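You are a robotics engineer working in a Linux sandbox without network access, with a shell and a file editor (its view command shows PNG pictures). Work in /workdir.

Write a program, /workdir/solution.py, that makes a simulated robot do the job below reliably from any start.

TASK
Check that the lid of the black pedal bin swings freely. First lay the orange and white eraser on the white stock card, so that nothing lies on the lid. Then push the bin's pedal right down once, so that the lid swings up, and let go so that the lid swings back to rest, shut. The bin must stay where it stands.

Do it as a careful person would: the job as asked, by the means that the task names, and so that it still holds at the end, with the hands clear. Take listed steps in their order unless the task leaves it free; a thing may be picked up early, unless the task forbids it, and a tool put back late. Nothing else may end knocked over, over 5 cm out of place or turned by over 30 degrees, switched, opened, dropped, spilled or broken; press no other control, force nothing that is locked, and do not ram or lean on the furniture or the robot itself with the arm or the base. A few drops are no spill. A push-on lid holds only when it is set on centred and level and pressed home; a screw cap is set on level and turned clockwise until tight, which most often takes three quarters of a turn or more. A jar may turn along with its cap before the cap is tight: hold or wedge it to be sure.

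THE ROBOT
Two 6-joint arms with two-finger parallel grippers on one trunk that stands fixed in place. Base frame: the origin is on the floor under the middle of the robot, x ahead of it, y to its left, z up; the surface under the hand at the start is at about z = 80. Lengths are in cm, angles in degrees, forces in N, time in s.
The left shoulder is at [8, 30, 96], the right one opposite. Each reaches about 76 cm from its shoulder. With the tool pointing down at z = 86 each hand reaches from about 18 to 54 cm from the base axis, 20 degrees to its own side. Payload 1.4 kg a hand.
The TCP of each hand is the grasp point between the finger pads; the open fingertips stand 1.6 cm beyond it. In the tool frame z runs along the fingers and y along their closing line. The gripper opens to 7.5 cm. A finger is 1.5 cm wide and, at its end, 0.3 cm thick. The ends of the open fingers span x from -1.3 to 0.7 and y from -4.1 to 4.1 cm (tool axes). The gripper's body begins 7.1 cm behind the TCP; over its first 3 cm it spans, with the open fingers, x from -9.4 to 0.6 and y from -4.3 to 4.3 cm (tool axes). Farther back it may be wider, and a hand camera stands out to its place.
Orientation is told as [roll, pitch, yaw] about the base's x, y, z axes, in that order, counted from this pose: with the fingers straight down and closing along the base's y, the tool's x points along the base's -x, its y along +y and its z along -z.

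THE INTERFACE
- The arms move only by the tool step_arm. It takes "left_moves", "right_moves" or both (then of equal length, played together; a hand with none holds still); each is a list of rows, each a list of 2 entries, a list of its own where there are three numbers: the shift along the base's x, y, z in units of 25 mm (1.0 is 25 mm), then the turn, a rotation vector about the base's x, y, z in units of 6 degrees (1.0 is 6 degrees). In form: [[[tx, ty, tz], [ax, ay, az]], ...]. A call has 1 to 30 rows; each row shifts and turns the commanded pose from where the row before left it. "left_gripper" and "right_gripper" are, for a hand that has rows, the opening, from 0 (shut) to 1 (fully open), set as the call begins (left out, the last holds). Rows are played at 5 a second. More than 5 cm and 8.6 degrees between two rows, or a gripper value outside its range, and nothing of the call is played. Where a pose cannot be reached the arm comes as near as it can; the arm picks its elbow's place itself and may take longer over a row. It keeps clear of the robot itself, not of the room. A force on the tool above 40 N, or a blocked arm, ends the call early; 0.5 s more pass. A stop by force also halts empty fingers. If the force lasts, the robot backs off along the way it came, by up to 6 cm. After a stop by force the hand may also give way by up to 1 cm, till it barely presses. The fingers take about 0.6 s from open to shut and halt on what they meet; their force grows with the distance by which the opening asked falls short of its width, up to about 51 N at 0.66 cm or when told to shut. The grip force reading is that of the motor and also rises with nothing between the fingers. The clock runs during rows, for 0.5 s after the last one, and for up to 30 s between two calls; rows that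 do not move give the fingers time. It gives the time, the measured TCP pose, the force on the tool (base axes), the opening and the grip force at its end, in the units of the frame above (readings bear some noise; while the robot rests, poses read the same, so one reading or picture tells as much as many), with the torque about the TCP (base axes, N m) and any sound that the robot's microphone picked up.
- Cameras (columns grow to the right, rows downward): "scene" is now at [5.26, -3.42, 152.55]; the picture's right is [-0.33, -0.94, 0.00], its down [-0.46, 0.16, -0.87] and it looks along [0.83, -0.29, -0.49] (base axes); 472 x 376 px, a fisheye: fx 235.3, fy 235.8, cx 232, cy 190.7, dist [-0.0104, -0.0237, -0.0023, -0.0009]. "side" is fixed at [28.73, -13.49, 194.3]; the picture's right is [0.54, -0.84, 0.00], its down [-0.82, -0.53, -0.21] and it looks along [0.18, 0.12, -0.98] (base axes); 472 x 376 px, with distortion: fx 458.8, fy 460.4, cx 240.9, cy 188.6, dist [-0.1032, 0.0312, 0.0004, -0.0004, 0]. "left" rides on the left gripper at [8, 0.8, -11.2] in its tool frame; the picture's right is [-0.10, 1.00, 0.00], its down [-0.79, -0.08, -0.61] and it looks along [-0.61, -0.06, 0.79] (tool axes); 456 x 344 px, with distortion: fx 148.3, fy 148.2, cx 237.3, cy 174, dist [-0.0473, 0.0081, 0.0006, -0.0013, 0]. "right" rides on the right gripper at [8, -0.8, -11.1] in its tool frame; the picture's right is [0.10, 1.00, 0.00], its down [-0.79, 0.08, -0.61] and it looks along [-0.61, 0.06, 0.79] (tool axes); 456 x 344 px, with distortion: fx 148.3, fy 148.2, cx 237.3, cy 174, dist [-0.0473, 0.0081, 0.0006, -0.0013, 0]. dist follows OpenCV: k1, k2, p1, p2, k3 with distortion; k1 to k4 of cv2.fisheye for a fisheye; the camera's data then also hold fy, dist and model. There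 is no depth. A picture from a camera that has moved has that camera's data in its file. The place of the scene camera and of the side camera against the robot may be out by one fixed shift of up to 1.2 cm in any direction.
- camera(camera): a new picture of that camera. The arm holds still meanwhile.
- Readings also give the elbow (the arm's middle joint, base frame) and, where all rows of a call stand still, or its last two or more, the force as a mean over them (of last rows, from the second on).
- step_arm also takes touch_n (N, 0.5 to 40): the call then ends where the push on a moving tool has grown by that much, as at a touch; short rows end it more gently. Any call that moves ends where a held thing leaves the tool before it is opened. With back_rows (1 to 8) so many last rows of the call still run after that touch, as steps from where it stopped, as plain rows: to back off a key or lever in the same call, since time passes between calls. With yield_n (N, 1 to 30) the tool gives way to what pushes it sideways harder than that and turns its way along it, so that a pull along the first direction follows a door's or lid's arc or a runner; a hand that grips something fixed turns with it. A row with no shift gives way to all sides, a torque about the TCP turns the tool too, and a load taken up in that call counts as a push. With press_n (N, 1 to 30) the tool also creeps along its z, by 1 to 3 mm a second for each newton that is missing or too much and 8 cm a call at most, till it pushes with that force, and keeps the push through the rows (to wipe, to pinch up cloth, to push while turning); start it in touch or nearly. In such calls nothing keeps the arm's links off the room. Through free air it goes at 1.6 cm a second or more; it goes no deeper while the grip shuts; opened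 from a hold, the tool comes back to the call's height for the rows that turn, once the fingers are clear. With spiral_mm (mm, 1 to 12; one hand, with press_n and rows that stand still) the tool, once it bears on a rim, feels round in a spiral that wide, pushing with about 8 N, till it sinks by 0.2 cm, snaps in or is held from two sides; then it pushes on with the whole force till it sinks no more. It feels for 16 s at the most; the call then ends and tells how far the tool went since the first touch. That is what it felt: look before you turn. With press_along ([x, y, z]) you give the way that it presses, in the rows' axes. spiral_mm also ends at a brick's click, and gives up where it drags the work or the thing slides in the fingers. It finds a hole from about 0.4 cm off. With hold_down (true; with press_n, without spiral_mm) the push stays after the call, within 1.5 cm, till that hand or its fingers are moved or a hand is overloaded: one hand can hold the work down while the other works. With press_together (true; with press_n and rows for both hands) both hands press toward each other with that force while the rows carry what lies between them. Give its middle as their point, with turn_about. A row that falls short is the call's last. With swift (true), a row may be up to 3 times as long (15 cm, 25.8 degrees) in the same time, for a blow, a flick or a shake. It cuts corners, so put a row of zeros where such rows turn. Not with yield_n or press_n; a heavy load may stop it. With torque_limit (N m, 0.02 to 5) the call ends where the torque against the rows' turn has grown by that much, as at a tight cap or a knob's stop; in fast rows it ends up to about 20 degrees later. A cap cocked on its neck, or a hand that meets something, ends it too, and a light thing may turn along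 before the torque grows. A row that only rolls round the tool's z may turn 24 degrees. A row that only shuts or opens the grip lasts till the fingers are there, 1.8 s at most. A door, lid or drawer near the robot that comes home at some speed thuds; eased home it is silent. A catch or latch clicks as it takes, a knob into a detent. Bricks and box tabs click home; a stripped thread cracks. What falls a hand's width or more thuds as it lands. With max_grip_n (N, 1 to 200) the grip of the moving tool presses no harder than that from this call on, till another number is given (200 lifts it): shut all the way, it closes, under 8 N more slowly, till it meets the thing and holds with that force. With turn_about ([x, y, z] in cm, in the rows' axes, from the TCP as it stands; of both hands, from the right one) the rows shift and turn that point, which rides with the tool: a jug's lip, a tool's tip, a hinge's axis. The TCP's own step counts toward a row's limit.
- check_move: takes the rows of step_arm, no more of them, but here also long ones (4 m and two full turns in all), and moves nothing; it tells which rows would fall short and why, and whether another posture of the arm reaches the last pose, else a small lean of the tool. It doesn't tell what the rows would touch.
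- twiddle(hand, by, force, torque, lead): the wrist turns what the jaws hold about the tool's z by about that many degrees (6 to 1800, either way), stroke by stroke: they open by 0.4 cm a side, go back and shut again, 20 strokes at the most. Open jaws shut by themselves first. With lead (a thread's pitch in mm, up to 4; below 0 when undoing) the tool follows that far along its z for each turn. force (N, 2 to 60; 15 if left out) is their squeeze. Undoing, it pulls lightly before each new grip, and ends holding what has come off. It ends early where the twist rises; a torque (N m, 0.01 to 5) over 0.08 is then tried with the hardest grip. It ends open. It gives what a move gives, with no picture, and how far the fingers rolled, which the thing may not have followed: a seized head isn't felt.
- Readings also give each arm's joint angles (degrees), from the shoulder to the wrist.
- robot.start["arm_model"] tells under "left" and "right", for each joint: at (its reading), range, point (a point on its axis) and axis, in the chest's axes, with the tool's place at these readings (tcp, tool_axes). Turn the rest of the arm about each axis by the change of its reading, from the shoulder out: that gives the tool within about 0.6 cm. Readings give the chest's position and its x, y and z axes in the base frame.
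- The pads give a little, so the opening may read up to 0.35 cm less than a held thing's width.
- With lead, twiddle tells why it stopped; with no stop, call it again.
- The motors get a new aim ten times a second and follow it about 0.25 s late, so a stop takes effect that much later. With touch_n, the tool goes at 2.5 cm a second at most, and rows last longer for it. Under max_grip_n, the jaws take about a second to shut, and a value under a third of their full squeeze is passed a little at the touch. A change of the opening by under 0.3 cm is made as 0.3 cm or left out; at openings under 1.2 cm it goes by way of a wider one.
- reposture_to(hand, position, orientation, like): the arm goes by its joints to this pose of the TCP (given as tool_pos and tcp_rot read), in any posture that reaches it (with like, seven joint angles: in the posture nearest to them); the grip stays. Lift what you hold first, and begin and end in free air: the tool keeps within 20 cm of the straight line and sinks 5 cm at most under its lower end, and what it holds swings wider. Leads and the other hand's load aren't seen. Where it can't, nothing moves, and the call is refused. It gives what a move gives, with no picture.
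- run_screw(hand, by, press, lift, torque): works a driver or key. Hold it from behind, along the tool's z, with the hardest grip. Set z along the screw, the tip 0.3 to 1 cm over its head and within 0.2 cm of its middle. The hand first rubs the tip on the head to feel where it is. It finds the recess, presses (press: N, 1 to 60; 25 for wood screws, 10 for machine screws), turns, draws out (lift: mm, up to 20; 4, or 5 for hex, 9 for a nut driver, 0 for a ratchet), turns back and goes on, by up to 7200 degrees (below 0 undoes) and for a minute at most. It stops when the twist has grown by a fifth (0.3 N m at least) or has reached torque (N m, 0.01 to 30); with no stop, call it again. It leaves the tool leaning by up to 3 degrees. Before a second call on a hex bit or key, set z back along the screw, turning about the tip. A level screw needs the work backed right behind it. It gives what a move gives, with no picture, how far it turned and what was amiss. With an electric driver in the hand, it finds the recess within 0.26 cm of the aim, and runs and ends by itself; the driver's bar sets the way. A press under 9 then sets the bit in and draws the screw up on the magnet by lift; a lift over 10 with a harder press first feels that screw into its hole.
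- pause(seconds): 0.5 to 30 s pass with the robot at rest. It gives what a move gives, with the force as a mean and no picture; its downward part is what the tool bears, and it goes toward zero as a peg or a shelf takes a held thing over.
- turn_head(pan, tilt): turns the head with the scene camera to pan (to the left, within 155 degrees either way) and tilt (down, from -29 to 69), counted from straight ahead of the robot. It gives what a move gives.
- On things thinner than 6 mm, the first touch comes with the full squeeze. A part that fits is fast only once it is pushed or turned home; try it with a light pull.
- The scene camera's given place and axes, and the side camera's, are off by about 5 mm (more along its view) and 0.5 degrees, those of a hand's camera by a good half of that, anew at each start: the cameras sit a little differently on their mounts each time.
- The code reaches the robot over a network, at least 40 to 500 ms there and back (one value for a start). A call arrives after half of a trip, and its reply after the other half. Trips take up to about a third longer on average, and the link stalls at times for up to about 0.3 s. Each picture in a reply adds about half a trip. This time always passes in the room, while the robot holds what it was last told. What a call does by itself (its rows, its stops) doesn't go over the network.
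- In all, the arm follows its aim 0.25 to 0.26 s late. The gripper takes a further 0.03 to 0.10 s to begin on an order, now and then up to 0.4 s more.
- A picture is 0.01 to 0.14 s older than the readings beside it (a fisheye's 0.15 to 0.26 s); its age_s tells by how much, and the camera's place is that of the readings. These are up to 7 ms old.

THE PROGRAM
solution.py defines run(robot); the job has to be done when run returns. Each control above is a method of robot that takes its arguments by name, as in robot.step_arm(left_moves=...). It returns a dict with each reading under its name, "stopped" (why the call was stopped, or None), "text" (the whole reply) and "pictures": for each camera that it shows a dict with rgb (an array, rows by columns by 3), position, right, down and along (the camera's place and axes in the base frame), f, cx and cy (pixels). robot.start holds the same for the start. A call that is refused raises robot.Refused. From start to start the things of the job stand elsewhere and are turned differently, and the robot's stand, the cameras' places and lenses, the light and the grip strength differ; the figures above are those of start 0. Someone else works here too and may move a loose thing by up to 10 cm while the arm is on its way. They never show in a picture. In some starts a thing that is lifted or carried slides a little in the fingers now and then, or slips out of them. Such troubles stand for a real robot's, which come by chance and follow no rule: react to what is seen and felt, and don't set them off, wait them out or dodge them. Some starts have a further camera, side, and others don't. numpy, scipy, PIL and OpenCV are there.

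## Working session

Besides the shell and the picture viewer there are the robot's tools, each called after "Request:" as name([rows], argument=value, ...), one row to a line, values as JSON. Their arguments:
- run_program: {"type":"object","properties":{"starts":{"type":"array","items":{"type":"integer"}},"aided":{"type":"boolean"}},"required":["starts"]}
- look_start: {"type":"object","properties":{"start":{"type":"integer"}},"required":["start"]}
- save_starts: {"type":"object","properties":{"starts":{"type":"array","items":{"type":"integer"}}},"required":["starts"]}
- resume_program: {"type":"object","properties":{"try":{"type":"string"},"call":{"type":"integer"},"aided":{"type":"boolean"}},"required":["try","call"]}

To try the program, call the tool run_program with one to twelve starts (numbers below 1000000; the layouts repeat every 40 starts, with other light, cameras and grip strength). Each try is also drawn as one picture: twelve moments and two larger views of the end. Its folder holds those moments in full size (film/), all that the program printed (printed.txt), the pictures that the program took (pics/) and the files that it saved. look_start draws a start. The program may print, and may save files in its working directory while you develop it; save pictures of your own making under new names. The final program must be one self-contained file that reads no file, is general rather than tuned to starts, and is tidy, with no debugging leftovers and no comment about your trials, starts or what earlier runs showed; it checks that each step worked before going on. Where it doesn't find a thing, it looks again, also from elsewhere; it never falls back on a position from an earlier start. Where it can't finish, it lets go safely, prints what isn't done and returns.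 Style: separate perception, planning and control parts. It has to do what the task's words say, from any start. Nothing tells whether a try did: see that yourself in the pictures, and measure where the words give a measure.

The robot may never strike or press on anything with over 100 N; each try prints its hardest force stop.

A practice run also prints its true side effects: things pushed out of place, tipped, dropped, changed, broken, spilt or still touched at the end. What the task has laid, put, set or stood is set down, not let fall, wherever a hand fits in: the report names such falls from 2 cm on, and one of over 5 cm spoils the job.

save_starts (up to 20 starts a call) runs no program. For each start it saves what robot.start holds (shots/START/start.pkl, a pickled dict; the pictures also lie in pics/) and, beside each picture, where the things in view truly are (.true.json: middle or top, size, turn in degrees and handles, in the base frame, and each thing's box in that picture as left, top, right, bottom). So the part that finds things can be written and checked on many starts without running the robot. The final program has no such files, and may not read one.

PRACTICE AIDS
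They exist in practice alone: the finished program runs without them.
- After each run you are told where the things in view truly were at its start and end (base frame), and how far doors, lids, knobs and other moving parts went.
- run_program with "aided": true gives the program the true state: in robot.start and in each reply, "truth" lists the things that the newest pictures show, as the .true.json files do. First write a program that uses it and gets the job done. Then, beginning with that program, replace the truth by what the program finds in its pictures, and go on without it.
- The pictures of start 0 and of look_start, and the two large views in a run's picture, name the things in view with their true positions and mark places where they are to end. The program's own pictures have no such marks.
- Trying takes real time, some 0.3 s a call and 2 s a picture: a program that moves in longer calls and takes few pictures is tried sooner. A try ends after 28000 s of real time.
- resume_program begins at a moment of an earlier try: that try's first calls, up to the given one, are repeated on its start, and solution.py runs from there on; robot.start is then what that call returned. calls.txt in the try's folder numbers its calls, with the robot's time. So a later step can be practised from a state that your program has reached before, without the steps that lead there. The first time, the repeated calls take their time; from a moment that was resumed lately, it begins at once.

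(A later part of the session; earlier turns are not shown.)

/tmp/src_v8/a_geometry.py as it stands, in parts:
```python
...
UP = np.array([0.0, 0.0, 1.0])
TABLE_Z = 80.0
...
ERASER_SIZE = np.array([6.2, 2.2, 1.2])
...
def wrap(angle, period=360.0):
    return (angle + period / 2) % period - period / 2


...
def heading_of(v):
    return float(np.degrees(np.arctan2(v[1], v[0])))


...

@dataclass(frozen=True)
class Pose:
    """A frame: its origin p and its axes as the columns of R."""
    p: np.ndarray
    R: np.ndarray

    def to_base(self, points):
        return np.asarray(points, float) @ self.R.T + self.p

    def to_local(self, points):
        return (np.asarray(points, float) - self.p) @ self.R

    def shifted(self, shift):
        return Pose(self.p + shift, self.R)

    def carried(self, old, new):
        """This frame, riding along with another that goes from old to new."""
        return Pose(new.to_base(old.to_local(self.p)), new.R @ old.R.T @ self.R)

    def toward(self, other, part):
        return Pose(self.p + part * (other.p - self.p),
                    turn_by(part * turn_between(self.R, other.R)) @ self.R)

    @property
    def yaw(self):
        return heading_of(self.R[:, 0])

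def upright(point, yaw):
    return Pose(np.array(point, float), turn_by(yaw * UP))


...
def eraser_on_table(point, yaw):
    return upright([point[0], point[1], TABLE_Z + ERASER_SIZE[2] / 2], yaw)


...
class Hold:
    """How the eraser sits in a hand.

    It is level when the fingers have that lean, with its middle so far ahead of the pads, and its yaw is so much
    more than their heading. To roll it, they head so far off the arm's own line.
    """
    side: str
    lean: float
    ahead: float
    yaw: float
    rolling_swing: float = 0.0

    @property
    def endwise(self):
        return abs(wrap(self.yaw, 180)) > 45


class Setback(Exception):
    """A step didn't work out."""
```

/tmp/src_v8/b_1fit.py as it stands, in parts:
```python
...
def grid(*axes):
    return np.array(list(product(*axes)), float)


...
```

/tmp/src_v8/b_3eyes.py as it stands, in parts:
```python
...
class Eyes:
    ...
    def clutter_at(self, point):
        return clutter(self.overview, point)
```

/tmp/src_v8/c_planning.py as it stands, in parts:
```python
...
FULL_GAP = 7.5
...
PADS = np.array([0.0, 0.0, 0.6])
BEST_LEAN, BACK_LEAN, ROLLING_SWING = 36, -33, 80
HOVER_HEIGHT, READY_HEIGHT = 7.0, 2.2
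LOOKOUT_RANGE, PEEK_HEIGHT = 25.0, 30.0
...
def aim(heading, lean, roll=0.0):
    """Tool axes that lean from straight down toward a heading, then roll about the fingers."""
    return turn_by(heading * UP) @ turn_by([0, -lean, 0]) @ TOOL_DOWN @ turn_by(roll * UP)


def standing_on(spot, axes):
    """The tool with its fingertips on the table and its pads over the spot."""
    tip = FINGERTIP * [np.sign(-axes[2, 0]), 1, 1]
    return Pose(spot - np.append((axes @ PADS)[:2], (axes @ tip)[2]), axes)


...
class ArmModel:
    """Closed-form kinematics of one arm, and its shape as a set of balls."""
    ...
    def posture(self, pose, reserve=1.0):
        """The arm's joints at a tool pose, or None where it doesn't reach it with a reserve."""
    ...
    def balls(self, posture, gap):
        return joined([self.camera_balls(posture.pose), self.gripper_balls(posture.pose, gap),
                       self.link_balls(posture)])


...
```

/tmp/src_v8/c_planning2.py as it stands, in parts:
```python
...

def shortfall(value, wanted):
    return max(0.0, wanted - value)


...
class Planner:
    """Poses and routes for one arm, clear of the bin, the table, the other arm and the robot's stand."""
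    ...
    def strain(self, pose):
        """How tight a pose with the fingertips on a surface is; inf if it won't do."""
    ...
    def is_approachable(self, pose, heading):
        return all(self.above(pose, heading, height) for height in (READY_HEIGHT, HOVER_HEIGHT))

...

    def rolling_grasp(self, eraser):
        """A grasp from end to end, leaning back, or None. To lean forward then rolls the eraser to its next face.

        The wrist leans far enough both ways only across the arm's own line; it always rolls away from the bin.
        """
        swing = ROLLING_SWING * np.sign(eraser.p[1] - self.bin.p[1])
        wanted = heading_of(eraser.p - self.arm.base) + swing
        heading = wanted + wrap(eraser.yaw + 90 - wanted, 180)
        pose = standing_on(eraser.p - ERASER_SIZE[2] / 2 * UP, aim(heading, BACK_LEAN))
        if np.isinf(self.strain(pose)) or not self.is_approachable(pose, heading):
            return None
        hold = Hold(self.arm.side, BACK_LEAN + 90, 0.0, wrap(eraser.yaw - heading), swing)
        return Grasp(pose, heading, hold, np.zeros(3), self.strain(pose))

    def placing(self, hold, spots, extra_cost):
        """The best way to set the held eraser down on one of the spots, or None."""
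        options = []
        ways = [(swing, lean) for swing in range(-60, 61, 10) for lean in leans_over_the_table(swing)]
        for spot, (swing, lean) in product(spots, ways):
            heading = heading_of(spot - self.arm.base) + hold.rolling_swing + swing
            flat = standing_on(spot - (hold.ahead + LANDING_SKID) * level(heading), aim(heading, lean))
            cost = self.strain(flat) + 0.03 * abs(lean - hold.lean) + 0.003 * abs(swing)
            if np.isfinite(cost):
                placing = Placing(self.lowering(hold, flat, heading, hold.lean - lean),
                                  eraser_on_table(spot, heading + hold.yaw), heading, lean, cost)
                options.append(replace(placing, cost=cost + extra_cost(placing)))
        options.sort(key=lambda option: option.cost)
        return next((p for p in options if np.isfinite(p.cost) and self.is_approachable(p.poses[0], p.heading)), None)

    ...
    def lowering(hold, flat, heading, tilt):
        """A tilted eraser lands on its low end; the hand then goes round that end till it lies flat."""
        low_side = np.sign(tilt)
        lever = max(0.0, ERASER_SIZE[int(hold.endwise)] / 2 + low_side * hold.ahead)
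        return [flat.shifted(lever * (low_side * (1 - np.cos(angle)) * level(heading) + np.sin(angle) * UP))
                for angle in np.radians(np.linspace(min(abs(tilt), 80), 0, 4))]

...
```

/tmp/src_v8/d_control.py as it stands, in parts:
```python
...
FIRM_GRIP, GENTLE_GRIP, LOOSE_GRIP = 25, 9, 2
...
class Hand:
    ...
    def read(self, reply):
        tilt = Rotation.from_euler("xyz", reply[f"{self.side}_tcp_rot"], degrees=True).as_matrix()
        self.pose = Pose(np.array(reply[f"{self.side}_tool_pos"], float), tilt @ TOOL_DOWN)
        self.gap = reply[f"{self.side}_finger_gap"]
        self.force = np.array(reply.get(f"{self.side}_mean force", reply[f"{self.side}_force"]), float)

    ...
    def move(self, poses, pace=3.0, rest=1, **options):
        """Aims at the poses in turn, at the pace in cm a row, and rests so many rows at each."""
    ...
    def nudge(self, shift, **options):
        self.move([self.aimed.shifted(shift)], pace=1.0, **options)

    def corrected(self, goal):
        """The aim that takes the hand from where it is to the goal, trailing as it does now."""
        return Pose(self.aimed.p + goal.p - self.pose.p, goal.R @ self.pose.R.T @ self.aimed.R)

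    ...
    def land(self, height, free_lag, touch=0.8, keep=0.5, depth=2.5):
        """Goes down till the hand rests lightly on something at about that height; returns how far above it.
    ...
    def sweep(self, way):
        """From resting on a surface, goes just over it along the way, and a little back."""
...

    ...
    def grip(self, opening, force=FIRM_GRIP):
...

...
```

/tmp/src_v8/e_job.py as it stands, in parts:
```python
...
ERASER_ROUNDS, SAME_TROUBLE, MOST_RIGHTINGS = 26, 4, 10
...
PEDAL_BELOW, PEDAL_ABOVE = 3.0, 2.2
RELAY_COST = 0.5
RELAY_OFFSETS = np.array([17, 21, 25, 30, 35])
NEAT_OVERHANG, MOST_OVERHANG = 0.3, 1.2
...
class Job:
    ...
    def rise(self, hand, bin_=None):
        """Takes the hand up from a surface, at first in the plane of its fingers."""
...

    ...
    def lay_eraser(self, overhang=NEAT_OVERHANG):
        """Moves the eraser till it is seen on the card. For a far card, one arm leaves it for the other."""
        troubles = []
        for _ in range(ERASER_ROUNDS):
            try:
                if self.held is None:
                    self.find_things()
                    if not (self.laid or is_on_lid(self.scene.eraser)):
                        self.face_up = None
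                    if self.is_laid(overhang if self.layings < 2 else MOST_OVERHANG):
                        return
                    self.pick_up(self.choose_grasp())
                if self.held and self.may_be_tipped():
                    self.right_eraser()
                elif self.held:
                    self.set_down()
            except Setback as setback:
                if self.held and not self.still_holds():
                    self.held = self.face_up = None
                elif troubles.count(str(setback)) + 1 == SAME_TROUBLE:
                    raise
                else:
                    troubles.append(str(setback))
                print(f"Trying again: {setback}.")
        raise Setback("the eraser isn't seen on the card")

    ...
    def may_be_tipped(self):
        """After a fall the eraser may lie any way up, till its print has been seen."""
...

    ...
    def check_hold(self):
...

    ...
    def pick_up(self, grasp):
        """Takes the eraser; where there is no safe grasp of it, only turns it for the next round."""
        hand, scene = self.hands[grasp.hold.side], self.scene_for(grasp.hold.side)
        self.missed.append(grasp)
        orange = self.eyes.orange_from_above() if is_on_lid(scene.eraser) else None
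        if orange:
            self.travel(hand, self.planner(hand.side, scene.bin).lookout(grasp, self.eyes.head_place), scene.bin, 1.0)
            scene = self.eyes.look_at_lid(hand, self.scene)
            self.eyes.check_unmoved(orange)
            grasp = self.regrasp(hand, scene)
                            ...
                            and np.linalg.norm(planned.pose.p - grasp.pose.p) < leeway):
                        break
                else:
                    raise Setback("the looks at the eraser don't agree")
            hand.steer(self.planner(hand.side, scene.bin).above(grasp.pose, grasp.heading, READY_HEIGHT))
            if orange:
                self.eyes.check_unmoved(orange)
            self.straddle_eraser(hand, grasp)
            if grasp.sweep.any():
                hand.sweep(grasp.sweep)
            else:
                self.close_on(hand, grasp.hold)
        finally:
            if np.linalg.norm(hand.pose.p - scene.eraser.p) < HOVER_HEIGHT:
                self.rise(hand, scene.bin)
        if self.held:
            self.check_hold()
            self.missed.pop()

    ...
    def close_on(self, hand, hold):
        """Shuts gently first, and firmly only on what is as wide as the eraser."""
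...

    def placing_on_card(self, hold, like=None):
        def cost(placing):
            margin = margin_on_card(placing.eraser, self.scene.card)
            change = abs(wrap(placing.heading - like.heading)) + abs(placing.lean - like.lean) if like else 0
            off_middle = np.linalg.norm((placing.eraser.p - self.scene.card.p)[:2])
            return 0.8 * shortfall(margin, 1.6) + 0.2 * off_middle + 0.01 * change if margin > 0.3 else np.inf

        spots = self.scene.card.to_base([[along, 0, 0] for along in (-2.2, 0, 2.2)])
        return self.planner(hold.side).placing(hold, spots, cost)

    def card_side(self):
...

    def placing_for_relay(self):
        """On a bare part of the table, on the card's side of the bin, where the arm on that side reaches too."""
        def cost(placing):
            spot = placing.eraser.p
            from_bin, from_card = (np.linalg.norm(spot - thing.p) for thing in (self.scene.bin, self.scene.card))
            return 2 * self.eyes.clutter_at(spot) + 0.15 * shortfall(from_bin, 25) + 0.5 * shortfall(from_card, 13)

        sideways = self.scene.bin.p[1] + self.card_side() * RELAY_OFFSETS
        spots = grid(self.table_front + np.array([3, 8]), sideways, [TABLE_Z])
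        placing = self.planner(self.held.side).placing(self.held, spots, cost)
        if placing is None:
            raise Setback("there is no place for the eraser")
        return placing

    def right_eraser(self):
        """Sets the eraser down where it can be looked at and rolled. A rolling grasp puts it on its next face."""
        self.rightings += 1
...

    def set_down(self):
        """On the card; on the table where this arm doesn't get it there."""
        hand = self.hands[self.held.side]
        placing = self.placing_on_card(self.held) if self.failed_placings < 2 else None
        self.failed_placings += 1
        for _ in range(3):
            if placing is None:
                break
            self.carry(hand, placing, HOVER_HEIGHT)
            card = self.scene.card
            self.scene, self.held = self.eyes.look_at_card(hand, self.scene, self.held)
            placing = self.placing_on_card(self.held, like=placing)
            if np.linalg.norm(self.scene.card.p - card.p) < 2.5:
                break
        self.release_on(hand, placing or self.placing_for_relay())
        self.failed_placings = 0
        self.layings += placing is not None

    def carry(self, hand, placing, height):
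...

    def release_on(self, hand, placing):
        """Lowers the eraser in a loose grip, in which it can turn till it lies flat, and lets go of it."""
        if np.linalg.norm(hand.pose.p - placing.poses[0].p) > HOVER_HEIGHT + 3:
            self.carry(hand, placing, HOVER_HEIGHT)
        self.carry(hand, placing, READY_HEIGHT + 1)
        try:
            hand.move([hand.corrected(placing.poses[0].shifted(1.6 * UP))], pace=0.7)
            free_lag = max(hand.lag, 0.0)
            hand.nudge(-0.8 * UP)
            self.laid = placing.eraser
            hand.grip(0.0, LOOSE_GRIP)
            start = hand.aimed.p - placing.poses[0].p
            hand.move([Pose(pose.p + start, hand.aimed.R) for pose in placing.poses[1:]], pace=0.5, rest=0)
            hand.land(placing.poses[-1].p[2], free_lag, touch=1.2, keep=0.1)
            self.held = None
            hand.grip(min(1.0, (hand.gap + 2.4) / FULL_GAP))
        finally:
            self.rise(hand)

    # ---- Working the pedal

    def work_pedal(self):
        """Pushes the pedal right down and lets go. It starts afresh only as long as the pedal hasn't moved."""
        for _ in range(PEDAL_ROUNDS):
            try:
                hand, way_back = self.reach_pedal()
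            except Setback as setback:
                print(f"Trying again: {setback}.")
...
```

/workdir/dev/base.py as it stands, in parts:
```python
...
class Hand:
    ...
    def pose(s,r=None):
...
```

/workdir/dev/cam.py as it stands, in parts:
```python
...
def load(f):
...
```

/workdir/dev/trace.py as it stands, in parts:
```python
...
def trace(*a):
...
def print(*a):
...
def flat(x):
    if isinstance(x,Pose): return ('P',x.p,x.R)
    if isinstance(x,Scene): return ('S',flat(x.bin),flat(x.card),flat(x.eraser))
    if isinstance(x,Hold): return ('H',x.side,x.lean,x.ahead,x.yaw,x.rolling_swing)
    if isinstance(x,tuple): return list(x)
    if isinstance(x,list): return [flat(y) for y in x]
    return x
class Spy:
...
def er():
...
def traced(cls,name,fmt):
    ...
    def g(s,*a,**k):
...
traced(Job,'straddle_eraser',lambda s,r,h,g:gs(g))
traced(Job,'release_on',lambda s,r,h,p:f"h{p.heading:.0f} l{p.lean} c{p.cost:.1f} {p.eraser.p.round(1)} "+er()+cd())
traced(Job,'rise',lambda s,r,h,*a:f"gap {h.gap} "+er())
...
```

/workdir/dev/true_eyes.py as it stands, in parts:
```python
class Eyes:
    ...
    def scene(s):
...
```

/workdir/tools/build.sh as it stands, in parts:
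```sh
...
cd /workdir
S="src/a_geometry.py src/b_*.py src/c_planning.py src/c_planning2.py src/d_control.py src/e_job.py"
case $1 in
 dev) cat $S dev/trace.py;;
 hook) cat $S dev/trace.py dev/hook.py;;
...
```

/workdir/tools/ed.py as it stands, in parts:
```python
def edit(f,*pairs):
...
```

```bash
cd /workdir; cat > tools/q7.py <<'E'
exec(open('tools/env.py').read())
st=pickle.load(open(sorted(glob.glob('shots/*/start.pkl'))[0],'rb'))
arms={s:ArmModel(st,s) for s in('left','right')}
print(arms['left'].limits)
for bx,by in ((50,-15),(60,-5)):
  B=upright([bx,by,80],180)
  s,o='left','right'
  ob=arms[o].balls(arms[o].posture(arms[o].rest),7.5); P=Planner(arms[s],B,ob)
  for x in (bx-17,bx-12):
    for lean in (-39,-33,36,39,42,48):
      row=''
      for y in by+np.array([17,21,25,30,35]):
        p=np.array([x,y,80.]); h=heading_of(p-arms[s].base)
        row+=' | '+''.join('-' if np.isinf(c:=P.strain(standing_on(p,aim(h+a,lean)))) else str(min(9,int(c))) for a in range(50,131,10))
      print(bx,by,x,f'{lean:4d}',row)
E
python3 tools/q7.py
```

```text
[[-148.  173.]
 [ -88.  118.]
 [   2.  175.]
 [ -88.   88.]
 [   2.  178.]
 [-118.  118.]]
50 -15 33  -39  | --000000- | -00000000 | -00000000 | 000000000 | 000000000
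50 -15 33  -33  | -1000000- | 000000000 | 000000000 | 000000000 | 000000000
50 -15 33   36  | ----00--- | ----0---- | ---00---- | ---00---- | --000----
50 -15 33   39  | --------- | ----0---- | ----0---- | ---00---- | --000----
50 -15 33   42  | --------- | --------- | ----0---- | ----0---- | ---00----
50 -15 33   48  | --------- | --------- | --------- | --------- | ---0-----
50 -15 38  -39  | ---00000- | --000000- | --0000000 | -00000000 | -00000000
50 -15 38  -33  | --000000- | --000000- | -0000000- | 000000000 | 000000000
50 -15 38   36  | 002------ | 0001----- | 000001--- | 00000---- | 00000----
50 -15 38   39  | 001------ | 0001----- | 00000---- | 00000---- | 00000----
50 -15 38   42  | -003----- | 0000----- | 00000---- | 00000---- | 00000----
50 -15 38   48  | --01----- | --002---- | -0001---- | -0001---- | 00001----
60 -5 43  -39  | ---00000- | --000000- | --000000- | --0000000 | --0000000
60 -5 43  -33  | --000000- | --000000- | -0000000- | -0000000- | -0000000-
60 -5 43   36  | 00002---- | 000001--- | 000000--- | 000000--- | 000000---
60 -5 43   39  | 00002---- | 00000---- | 00000---- | 00000---- | 00000----
60 -5 43   42  | 00002---- | 00000---- | 00000---- | 00000---- | 00000----
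60 -5 43   48  | 00001---- | 00001---- | 00001---- | 00001---- | 00001----
60 -5 48  -39  | ----0000- | ---00000- | ---00000- | ---00000- | ---00000-
60 -5 48  -33  | ---00000- | ---00000- | ---00000- | --000000- | --000000-
60 -5 48   36  | 1-------- | 001------ | 000000--- | 000000--- | 000000---
60 -5 48   39  | 0-------- | 002------ | 00000---- | 00000---- | 00000----
60 -5 48   42  | 03------- | 002------ | 00001---- | 00000---- | 00000----
60 -5 48   48  | 01------- | 003------ | 0001----- | 00001---- | 00001----
```

```bash
cd /workdir; python3 - <<'E'
exec(open('tools/ed.py').read())
edit('src/a_geometry.py',
 "more than their heading. To roll it, they head so far off the arm's own line.","more than their heading.",
 "    rolling_swing: float = 0.0\n","")
edit('src/c_planning.py',
 "BEST_LEAN, BACK_LEAN, ROLLING_SWING = 36, -33, 80\n","BEST_LEAN = 36\nBACK_LEAN, FORWARD_LEANS, ROLLING_SWING = -33, (45, 39), 80\n")
edit('src/c_planning2.py',
 ("@dataclass(frozen=True)\nclass Grasp:","def shortfall"),'''@dataclass(frozen=True)
class Placing:
    """How a hand sets the eraser down: it comes down along poses, the last with the eraser flat."""
    poses: list
    eraser: Pose
    heading: float
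    lean: float
    cost: float


@dataclass(frozen=True)
class Grasp:
    """How a hand takes the eraser: across its width or, where it must, from end to end.

    With a sweep the fingers don't shut: one of them pushes the eraser's near end that far, into line with them.
    With a roll they set it down again at once, on its next face.
    """
    pose: Pose
    heading: float
    hold: Hold
    sweep: np.ndarray
    cost: float
    roll: Placing = None


''',
 ("    def rolling_grasp(self","    def placing(self"),'''    def rolling_grasp(self, eraser):
        """A grasp from end to end, leaning back, or None. To lean forward then rolls the eraser to its next face.

        The wrist leans far enough both ways only across the arm's own line; it always rolls away from the bin.
        """
        spot = eraser.p - ERASER_SIZE[2] / 2 * UP
        last = heading_of(spot - self.arm.base) + ROLLING_SWING * np.sign(spot[1] - self.bin.p[1])
        first = last + wrap(eraser.yaw + 90 - last, 180)
        hold = Hold(self.arm.side, BACK_LEAN + 90, 0.0, wrap(eraser.yaw - first))
        start = standing_on(spot, aim(first, BACK_LEAN))
        for lean in FORWARD_LEANS:
            end = standing_on(spot, aim(last, lean))
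            cost = self.strain(start) + self.strain(end) + 0.1 * (FORWARD_LEANS[0] - lean)
            if np.isfinite(cost) and self.is_approachable(start, first):
                roll = Placing(self.lowering(hold, end, last, hold.lean - lean),
                               eraser_on_table(spot, last + hold.yaw), last, lean, cost)
                return Grasp(start, first, hold, np.zeros(3), cost, roll)
        return None

''',
 "heading_of(spot - self.arm.base) + hold.rolling_swing + swing","heading_of(spot - self.arm.base) + swing")
edit('src/e_job.py',
 '''                if self.held and self.may_be_tipped():
                    self.right_eraser()
''','''                if self.held and self.may_be_tipped():
                    self.set_down_for_rolling()
''',
 '''            if grasp.sweep.any():
                hand.sweep(grasp.sweep)
            else:
''','''            if grasp.sweep.any():
                hand.sweep(grasp.sweep)
            elif grasp.roll:
                self.roll_eraser(hand, grasp)
            else:
''',
 '''        if self.held:
            self.check_hold()
            self.missed.pop()
''','''        if self.held:
            self.check_hold()
        if self.held or grasp.roll:
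            self.missed.pop()
''',
 '"""Takes the eraser; where there is no safe grasp of it, only turns it for the next round."""',
 '"""Takes the eraser. Where there is no safe grasp of it, or it is tipped, only turns it for the next round."""',
 "    def placing_on_card(self",'''    def roll_eraser(self, hand, grasp):
        """Lifts the eraser just clear of the table, leans the other way, and sets it down again."""
        self.close_on(hand, grasp.hold)
        self.face_up = None
        self.rightings += 1
        hand.move([pose.shifted(ROLLING_HEIGHT * UP) for pose in (hand.pose, grasp.roll.poses[0])], pace=1.5)
        self.check_hold()
        self.lower(hand, grasp.roll)

    def placing_on_card(self''',
 ("    def placing_for_relay","    def set_down(self"),'''    def placing_for_relay(self, extra_cost=lambda placing: 0.0):
        """On a bare part of the table, on the card's side of the bin, where the arm on that side reaches too."""
        def cost(placing):
            spot = placing.eraser.p
            from_bin, from_card = (np.linalg.norm(spot - thing.p) for thing in (self.scene.bin, self.scene.card))
            return (2 * self.eyes.clutter_at(spot) + 0.15 * shortfall(from_bin, 25) + 0.5 * shortfall(from_card, 13)
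                    + extra_cost(placing))

        sideways = self.scene.bin.p[1] + self.card_side() * RELAY_OFFSETS
        spots = grid(self.table_front + np.array([3, 8]), sideways, [TABLE_Z])
        placing = self.planner(self.held.side).placing(self.held, spots, cost)
        if placing is None:
            raise Setback("there is no place for the eraser")
        return placing

    def set_down_for_rolling(self):
        """Where the arm on the card's side can look at the eraser and roll it."""
        def cost(placing):
            grasp = planner.rolling_grasp(placing.eraser)
            return min(5.0, grasp.cost + 0.02 * abs(grasp.heading - grasp.roll.heading)) if grasp else 5.0

        planner = self.planner("left" if self.card_side() > 0 else "right")
        self.rightings += 1
        self.release_on(self.hands[self.held.side], self.placing_for_relay(cost))

''',
 ("    def release_on(self","    # ---- Working the pedal"),'''    def release_on(self, hand, placing):
        if np.linalg.norm(hand.pose.p - placing.poses[0].p) > HOVER_HEIGHT + 3:
            self.carry(hand, placing, HOVER_HEIGHT)
        self.carry(hand, placing, READY_HEIGHT + 1)
        try:
            self.lower(hand, placing)
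        finally:
            self.rise(hand)

    def lower(self, hand, placing):
        """Lowers the eraser in a loose grip, in which it can turn till it lies flat, and lets go of it."""
        hand.move([hand.corrected(placing.poses[0].shifted(1.6 * UP))], pace=0.7)
        free_lag = max(hand.lag, 0.0)
        hand.nudge(-0.8 * UP)
        self.laid = placing.eraser
        hand.grip(0.0, LOOSE_GRIP)
        start = hand.aimed.p - placing.poses[0].p
        hand.move([Pose(pose.p + start, hand.aimed.R) for pose in placing.poses[1:]], pace=0.5, rest=0)
        hand.land(placing.poses[-1].p[2], free_lag, touch=1.2, keep=0.1)
        self.held = None
        hand.grip(min(1.0, (hand.gap + 2.4) / FULL_GAP))

''',
 "RELAY_COST = 0.5\n","ROLLING_HEIGHT = 3.5\nRELAY_COST = 0.5\n")
edit('dev/trace.py',"x.yaw,x.rolling_swing)","x.yaw)",
 "traced(Job,'release_on',","traced(Job,'lower',")
E
cat > dev/hook.py <<'E'


# ---- development only: force rolls
traced(Eyes,'sees_print',lambda s,r,h,sc:f"{r} depth {STATE.get('depth'):.3f} "+er())
_pd=print_depth
def print_depth(v,e):
    STATE['depth']=d=_pd(v,e)
    if STATE.get('rolls',0)<NROLLS: return 0.0
    return d
_co=Job.close_on
def _c(s,hand,hold):
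    _co(s,hand,hold)
    if not STATE.get('hooked'): STATE['hooked']=1; s.face_up=None
Job.close_on=_c
_ro=Job.roll_eraser
def _r(s,hand,grasp):
    global FIRM_GRIP
    STATE['rolls']=STATE.get('rolls',0)+1
    FIRM_GRIP=25 if STATE['rolls']%2 else 9
    e0=er()
    try: _ro(s,hand,grasp); trace('ROLL',FIRM_GRIP,'ok',e0,er())
    except Setback as e: trace('ROLL',FIRM_GRIP,'FAIL',e0,er(),str(e)[:50]); raise
    finally: FIRM_GRIP=25
Job.roll_eraser=_r
Job.work_pedal=Job.check_end=lambda s:None
NROLLS=8; MOST_RIGHTINGS=24; ERASER_ROUNDS=30
E
cat tools/tr2.sh; tools/build.sh hook; cat > tools/q8.py <<'E'
exec(open('tools/env.py').read())
st=pickle.load(open(sorted(glob.glob('shots/*/start.pkl'))[0],'rb'))
arms={s:ArmModel(st,s) for s in('left','right')}
for s,o,sg in (('left','right',1),('right','left',-1)):
 for bx,by in ((50,-15),(60,-5),(55,10)):
  B=upright([bx,by*sg,80],180)
  ob=arms[o].balls(arms[o].posture(arms[o].rest),7.5); P=Planner(arms[s],B,ob)
  for x in (bx-17,bx-12):
      row='';t=time.time()
      for y in sg*(by+np.array([17,21,25,30,35])):
        p=np.array([x,y,80.]); h=heading_of(p-arms[s].base)
        row+=' | '+''.join('-' if (g:=P.rolling_grasp(eraser_on_table(p,h+a))) is None else str(min(9,int(2*g.cost))) for a in range(-60,61,15))
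      print(s,bx,by,x,row,round((time.time()-t)/45*1000,1),'ms')
E
python3 tools/q8.py
```

```text
#!/bin/bash
# the table part of a trace, in short
for r in "$@"; do echo == $r; tools/tr.sh $r 400 200 | grep -E 'choose|sees_print|release_on|straddle|Trying|Not done|!!.*stop|grip \(0.0, [29]\)' | sed 's/C\[.*//; s/release_on/rel/; s/choose_grasp/choose/; s/straddle_eraser/strad/; s/stopped in row.*): the/:/' | cut -c1-120 | awk -v n=${SKIP:-3} 'NR>n'; done
left 50 -15 33  | --------- | --------- | --------- | 2111111-- | 00000001- 2.4 ms
left 50 -15 38  | ---4444-- | ---1111-- | --00000-- | --00000-- | -000000-- 2.1 ms
left 60 -5 43  | ---0000-- | ---0000-- | --00000-- | --00000-- | --00000-- 2.1 ms
left 60 -5 48  | --------- | --------- | ---3222-- | ---0000-- | ---0000-- 1.6 ms
left 55 10 38  | --------- | 7666666-- | -000000-- | -000000-- | --00000-- 2.0 ms
left 55 10 43  | --------- | --------- | --32222-- | --00000-- | ---0000-- 1.7 ms
right 50 -15 33  | --------- | --------- | --------- | --1111112 | -10000000 2.2 ms
right 50 -15 38  | --4444--- | --1111--- | --00000-- | --00000-- | --000000- 1.9 ms
right 60 -5 43  | --0000--- | --0000--- | --00001-- | --00000-- | --00000-- 1.9 ms
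right 60 -5 48  | --------- | --------- | --2223--- | --0000--- | --0000--- 1.5 ms
right 55 10 38  | --------- | --6666667 | --000000- | --000000- | --00000-- 2.0 ms
right 55 10 43  | --------- | --------- | --22223-- | --00001-- | --0000--- 1.6 ms
```

Request:
run_program(starts=[2,4,7,17], aided=true)

```text
start 2: the program ran to its end; ended at 586 s after 335 calls; force stops 0; side effects: eraser tipped; picture: runs/038_start2/film.png
truly, at the start (base frame, cm): eraser middle [51.7, -17.8, 119.4], turned 1.0 degrees; stock card middle [32.7, 2.3, 80.0], turned -180.0 degrees; pedal middle [36.5, -15.0, 83.9], turned to -0.0 degrees (shut 0.0, open 6.0); sponge middle [58.0, 28.0, 81.6]; spray bottle middle [57.5, 43.0, 93.5], turned -70.0 degrees; pedal bin middle [50.0, -15.0, 97.2], turned -90.0 degrees; spray bottle trigger middle [56.2, 46.4, 102.5], turned to -0.0 degrees (shut 0.0, open 20.0); ink pad middle [67.0, -34.0, 80.8], turned -90.0 degrees; microfibre cloth middle [76.2, 32.7, 81.9], its own corners [[80.3, 43.1, 80.3], [85.8, 30.3, 80.3], [68.9, 25.5, 80.3], [76.5, 38.3, 84.5]], 32% lying open; pedal bin lid middle [49.9, -15.0, 116.3], turned to -0.0 degrees (shut 0.0, open 94.0); price card middle [75.3, 10.0, 84.4], turned -90.0 degrees
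truly, at the end (base frame, cm): eraser middle [34.6, 26.5, 81.1], turned 162.0 degrees; stock card middle [32.7, 2.3, 80.0], turned -180.0 degrees; pedal middle [36.5, -15.0, 83.9], turned to -0.0 degrees (shut 0.0, open 6.0); spray bottle trigger middle [56.2, 46.4, 102.5], turned to -0.0 degrees (shut 0.0, open 20.0); spray bottle middle [57.5, 43.0, 93.5], turned -70.0 degrees; rubber stamp middle [58.0, -43.0, 83.9], turned -90.0 degrees; pedal bin middle [50.0, -15.0, 97.2], turned -90.0 degrees; sponge middle [58.0, 28.0, 81.6]; pedal bin lid middle [49.9, -15.0, 116.3], turned to -0.0 degrees (shut 0.0, open 94.0); ink pad middle [67.0, -34.0, 80.8], turned -90.0 degrees
truly, parts that move: pedal turns from 0 (shut) to 6 (open) degrees: -0 at the start, -0 to -0 on the way, -0 at the end; spray bottle trigger turns from 0 (shut) to 20 (open) degrees: -0 at the start, -0 to -0 on the way, -0 at the end; pedal bin lid turns from 0 (shut) to 94 (open) degrees: -0 at the start, -0 to -0 on the way, -0 at the end
Trying again: the left arm stopped: stopped in row 6 (left hand): the held thing left the tool; the commanded pose is now the measured one.
Trying again: the fingers shut to 0.0 cm, which isn't the eraser.
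Trying again: the fingers shut to 0.0 cm, which isn't the eraser.
Trying again: the fingers shut to 0.0 cm, which isn't the eraser.
Not done: lay the eraser on the card; push the pedal right down and let go; see the lid shut and the eraser in place (the fingers shut to 0.0 cm, which isn't the eraser).

start 4: the program ran to its end; ended at 847 s after 490 calls; force stops 0; side effects: none; picture: runs/038_start4/film.png
truly, at the start (base frame, cm): eraser middle [54.7, -12.1, 119.4], turned -77.0 degrees; stock card middle [57.4, 18.9, 80.0], turned -9.0 degrees; pedal middle [41.5, -10.0, 83.9], turned to -0.0 degrees (shut 0.0, open 6.0); sponge middle [63.0, 33.0, 81.6]; rubber stamp middle [63.0, -38.0, 83.9], turned -90.0 degrees; pedal bin middle [55.0, -10.0, 97.2], turned -90.0 degrees; spray bottle middle [62.5, 48.0, 93.5], turned -70.0 degrees; ink pad middle [72.0, -29.0, 80.8], turned -90.0 degrees; spray bottle trigger middle [61.2, 51.4, 102.5], turned to -0.0 degrees (shut 0.0, open 20.0); pedal bin lid middle [54.9, -10.0, 116.3], turned to -0.0 degrees (shut 0.0, open 94.0); microfibre cloth middle [81.2, 37.7, 81.9], its own corners [[85.3, 48.1, 80.3], [90.8, 35.3, 80.3], [73.9, 30.5, 80.3], [81.5, 43.3, 84.5]], 32% lying open; price card middle [80.3, 15.0, 84.4], turned -90.0 degrees; label roll middle [83.0, -29.0, 83.1], turned -90.0 degrees; print key middle [71.2, -61.6, 85.2], slid to -0.0 (shut 0.0, open 0.3)
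truly, at the end (base frame, cm): eraser middle [57.6, 19.2, 80.7], turned -11.0 degrees; stock card middle [57.3, 18.9, 80.0], turned -9.0 degrees; pedal middle [41.5, -10.0, 83.9], turned to -0.0 degrees (shut 0.0, open 6.0); spray bottle trigger middle [61.2, 51.4, 102.5], turned to -0.0 degrees (shut 0.0, open 20.0); spray bottle middle [62.5, 48.0, 93.5], turned -70.0 degrees; rubber stamp middle [63.0, -38.0, 83.9], turned -90.0 degrees; sponge middle [63.0, 33.0, 81.6]; pedal bin middle [55.0, -10.0, 97.2], turned -90.0 degrees; pedal bin lid middle [54.9, -10.0, 116.3], turned to -0.0 degrees (shut 0.0, open 94.0); ink pad middle [72.0, -29.0, 80.8], turned -90.0 degrees
truly, parts that move: pedal turns from 0 (shut) to 6 (open) degrees: -0 at the start, -0 to -0 on the way, -0 at the end; spray bottle trigger turns from 0 (shut) to 20 (open) degrees: -0 at the start, -0 to -0 on the way, -0 at the end; pedal bin lid turns from 0 (shut) to 94 (open) degrees: -0 at the start, -0 to -0 on the way, -0 at the end; print key slides from 0 (shut) to 3 (open) mm: -0 at the start, -0 to -0 on the way, -0 at the end
Trying again: the eraser isn't where it was.
Trying again: the left arm stopped: stopped in row 29 (left hand): the held thing left the tool; the commanded pose is now the measured one.
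Trying again: the left arm stopped: stopped in row 7 (left hand): the held thing left the tool; the commanded pose is now the measured one.
Trying again: the left arm stopped: stopped in row 6 (left hand): the held thing left the tool; the commanded pose is now the measured one.
Done: the eraser lies on the card, and the lid swung up and fell shut again.

start 7: the program ran to its end; ended at 687 s after 465 calls; force stops 0; side effects: none; picture: runs/038_start7/film.png
truly, at the start (base frame, cm): eraser middle [57.8, -13.4, 119.4], turned 99.0 degrees; stock card middle [44.4, 4.0, 80.0], turned -26.0 degrees; pedal middle [41.5, -15.0, 83.9], turned to -0.0 degrees (shut 0.0, open 6.0); sponge middle [63.0, 28.0, 81.6]; spray bottle middle [62.5, 43.0, 93.5], turned -70.0 degrees; pedal bin middle [55.0, -15.0, 97.2], turned -90.0 degrees; spray bottle trigger middle [61.2, 46.4, 102.5], turned to -0.0 degrees (shut 0.0, open 20.0); rubber stamp middle [63.0, -43.0, 83.9], turned -90.0 degrees; pedal bin lid middle [54.9, -15.0, 116.3], turned to -0.0 degrees (shut 0.0, open 94.0); ink pad middle [72.0, -34.0, 80.8], turned -90.0 degrees; microfibre cloth middle [81.2, 32.7, 81.9], its own corners [[85.3, 43.1, 80.3], [90.8, 30.3, 80.3], [73.9, 25.5, 80.3], [81.5, 38.3, 84.5]], 32% lying open
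truly, at the end (base frame, cm): eraser middle [44.8, 4.2, 80.7], turned 146.0 degrees; stock card middle [44.7, 4.1, 80.0], turned -26.0 degrees; pedal middle [41.5, -15.0, 83.9], turned to -0.0 degrees (shut 0.0, open 6.0); spray bottle trigger middle [61.2, 46.4, 102.5], turned to -0.0 degrees (shut 0.0, open 20.0); spray bottle middle [62.5, 43.0, 93.5], turned -70.0 degrees; pedal bin middle [55.0, -15.0, 97.2], turned -90.0 degrees; rubber stamp middle [63.0, -43.0, 83.9], turned -90.0 degrees; pedal bin lid middle [54.9, -15.0, 116.3], turned to -0.0 degrees (shut 0.0, open 94.0); sponge middle [63.0, 28.0, 81.6]; ink pad middle [72.0, -34.0, 80.8], turned -90.0 degrees
truly, parts that move: pedal turns from 0 (shut) to 6 (open) degrees: -0 at the start, -0 to -0 on the way, -0 at the end; spray bottle trigger turns from 0 (shut) to 20 (open) degrees: -0 at the start, -0 to -0 on the way, -0 at the end; pedal bin lid turns from 0 (shut) to 94 (open) degrees: -0 at the start, -0 to -0 on the way, -0 at the end
Trying again: the left arm doesn't reach the eraser.
Trying again: the left arm stopped: stopped in row 7 (left hand): the held thing left the tool; the commanded pose is now the measured one.
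Trying again: the eraser slipped out of the fingers.
Trying again: the left arm stopped: stopped in row 9 (left hand): the held thing left the tool; the commanded pose is now the measured one.
Trying again: the left arm stopped: stopped in row 5 (left hand): the held thing left the tool; the commanded pose is now the measured one.
Trying again: the left arm stopped: stopped in row 7 (left hand): the held thing left the tool; the commanded pose is now the measured one.
Trying again: the eraser slipped out of the fingers.
Done: the eraser lies on the card, and the lid swung up and fell shut again.

start 17: the program ran to its end; ended at 827 s after 503 calls; force stops 0; side effects: eraser on the floor; eraser was dropped, not set down; picture: runs/038_start17/film.png
truly, at the start (base frame, cm): eraser middle [60.8, -3.0, 119.4], turned 42.0 degrees; stock card middle [51.1, 15.7, 80.0], turned 52.0 degrees; pedal middle [46.5, -5.0, 83.9], turned to -0.0 degrees (shut 0.0, open 6.0); rubber stamp middle [68.0, -33.0, 83.9], turned -90.0 degrees; sponge middle [68.0, 38.0, 81.6]; pedal bin middle [60.0, -5.0, 97.2], turned -90.0 degrees; spray bottle middle [67.5, 53.0, 93.5], turned -70.0 degrees; ink pad middle [77.0, -24.0, 80.8], turned -90.0 degrees; pedal bin lid middle [59.9, -5.0, 116.3], turned to -0.0 degrees (shut 0.0, open 94.0)
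truly, at the end (base frame, cm): eraser middle [31.8, -5.4, 0.6], turned -165.0 degrees; stock card middle [51.1, 15.7, 80.0], turned 52.0 degrees; pedal middle [46.5, -5.0, 83.9], turned to -0.0 degrees (shut 0.0, open 6.0); spray bottle middle [67.5, 53.0, 93.5], turned -70.0 degrees; sponge middle [68.0, 38.0, 81.6]; rubber stamp middle [69.4, -32.7, 83.9], turned -90.0 degrees
truly, parts that move: pedal turns from 0 (shut) to 6 (open) degrees: -0 at the start, -0 to -0 on the way, -0 at the end; pedal bin lid turns from 0 (shut) to 94 (open) degrees: -0 at the start, -0 to -0 on the way, -0 at the end; print key slides from 0 (shut) to 3 (open) mm: -0 at the start, -0 to -0 on the way, -0 at the end; label station lid turns from 0 (shut) to 105 (open) degrees: -0 at the start, -0 to -0 on the way, -0 at the end; clear key slides from 0 (shut) to 3 (open) mm: -0 at the start, -0 to -0 on the way, -0 at the end; power slider slides from 0 (shut) to 16 (open) mm: 0 at the start, 0 to 0 on the way, 0 at the end; spray bottle trigger turns from 0 (shut) to 20 (open) degrees: -0 at the start, -0 to -0 on the way, -0 at the end
Trying again: the right arm stopped: stopped in row 10 (right hand): the held thing left the tool; the commanded pose is now the measured one.
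Trying again: the eraser isn't to be seen.
Trying again: the eraser isn't to be seen.
Trying again: the eraser isn't to be seen.
Trying again: the fingers didn't get down beside the eraser.
Not done: lay the eraser on the card; push the pedal right down and let go; see the lid shut and the eraser in place (the eraser isn't to be seen).
```

```bash
cd /workdir; for r in 2 4 7 17; do echo == $r; grep -E 'ROLL|!!.*stop' runs/038_start$r/trace.txt | sed 's/stopped in row/row/; s/(.* hand): the held.*one//; s/the left arm stopped.*//' | cut -c1-130; done
```

```text
== 2
ROLL 25 ok E[32.9, 20.2, 80.6] y80.0 t0 E[33.2, 21.2, 81.1] y148.0 t90
ROLL 9 ok E[33.0, 21.3, 81.1] y149.0 t90 E[33.4, 22.3, 80.9] y151.0 t172
ROLL 25 ok E[33.4, 22.3, 80.9] y151.0 t172 E[34.1, 24.0, 81.1] y154.0 t90
ROLL 9 ok E[33.8, 24.2, 81.1] y155.0 t90 E[34.0, 25.1, 80.6] y155.0 t0
ROLL 25 ok E[34.0, 25.1, 80.6] y155.0 t0 E[34.6, 26.6, 81.1] y159.0 t90
   !! 438.0 row 6  []
ROLL 9 FAIL E[34.5, 26.6, 81.1] y159.0 t90 E[34.6, 26.5, 81.1] y162.0 t90 
== 4
ROLL 25 ok E[42.5, 19.0, 80.6] y-30.0 t0 E[43.2, 20.6, 81.1] y-27.0 t90
ROLL 9 ok E[43.0, 20.7, 81.1] y-27.0 t90 E[42.6, 21.5, 80.6] y-27.0 t180
ROLL 25 ok E[42.6, 21.5, 80.6] y-27.0 t180 E[42.7, 22.9, 81.1] y-24.0 t90
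   !! 326.1 row 29  []
ROLL 9 FAIL E[42.5, 23.0, 81.1] y-25.0 t90 E[42.0, 23.7, 80.6] y-16.0 t0 
   !! 367.0 row 7  []
ROLL 25 ok E[41.5, 24.6, 80.6] y-17.0 t0 E[41.7, 26.3, 81.1] y-19.0 t90
ROLL 9 ok E[41.3, 26.4, 81.1] y-19.0 t90 E[40.9, 27.4, 80.6] y-17.0 t180
ROLL 25 ok E[40.9, 27.4, 80.6] y-17.0 t180 E[41.1, 28.8, 81.1] y-14.0 t90
   !! 650.7 row 6  []
ROLL 9 FAIL E[40.7, 28.9, 81.1] y-14.0 t90 E[40.3, 28.8, 81.1] y-11.0 t90 
ROLL 25 ok E[39.1, 20.6, 81.1] y-16.0 t90 E[38.9, 21.4, 80.6] y-25.0 t0
== 7
ROLL 25 ok E[40.2, 20.1, 80.6] y157.0 t0 E[40.7, 21.0, 81.1] y153.0 t90
ROLL 9 ok E[40.4, 21.2, 81.1] y153.0 t90 E[40.6, 22.0, 80.6] y159.0 t180
ROLL 25 ok E[40.6, 22.0, 80.6] y159.0 t180 E[41.7, 23.2, 81.1] y156.0 t90
   !! 311.4 row 7  []
ROLL 9 FAIL E[41.4, 23.4, 81.1] y156.0 t90 E[41.7, 23.8, 80.6] y168.0 t180 
   !! 349.6 row 9  []
   !! 432.8 row 5  []
ROLL 25 FAIL E[38.5, 21.8, 80.6] y155.0 t179 E[38.9, 22.5, 80.6] y168.0 t180 
ROLL 9 ok E[33.3, 17.2, 80.6] y144.0 t180 E[33.9, 18.1, 81.1] y144.0 t90
ROLL 25 ok E[33.5, 18.5, 81.1] y144.0 t90 E[33.6, 19.1, 80.6] y144.0 t0
   !! 620.0 row 7  []
ROLL 9 FAIL E[33.4, 19.2, 80.6] y145.0 t0 E[33.3, 19.3, 80.6] y171.0 t0 
== 17
   !! 45.9 row 10  thud []
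ROLL 25 ok E[39.5, 18.8, 80.6] y23.0 t180 E[39.9, 19.9, 81.1] y-31.0 t90
ROLL 9 ok E[39.9, 19.9, 81.1] y-31.0 t90 E[39.2, 20.5, 80.6] y-30.0 t0
ROLL 25 ok E[39.0, 20.5, 80.6] y-29.0 t0 E[39.2, 22.0, 81.1] y-25.0 t90
ROLL 9 ok E[39.2, 22.0, 81.1] y-25.0 t90 E[38.5, 22.8, 80.6] y-23.0 t180
ROLL 25 ok E[38.5, 22.8, 80.6] y-23.0 t180 E[38.2, 24.0, 81.1] y-23.0 t90
ROLL 9 ok E[37.8, 24.2, 81.1] y-22.0 t90 E[37.4, 25.1, 80.6] y-18.0 t0
ROLL 25 ok E[37.2, 25.2, 80.6] y-17.0 t0 E[36.7, 26.3, 81.1] y-18.0 t90
ROLL 9 ok E[36.7, 26.3, 81.1] y-18.0 t90 E[36.1, 27.0, 80.6] y-18.0 t180
ROLL 25 ok E[36.1, 27.0, 80.6] y-18.0 t180 E[28.2, 28.1, 32.2] y173.0 t97
```

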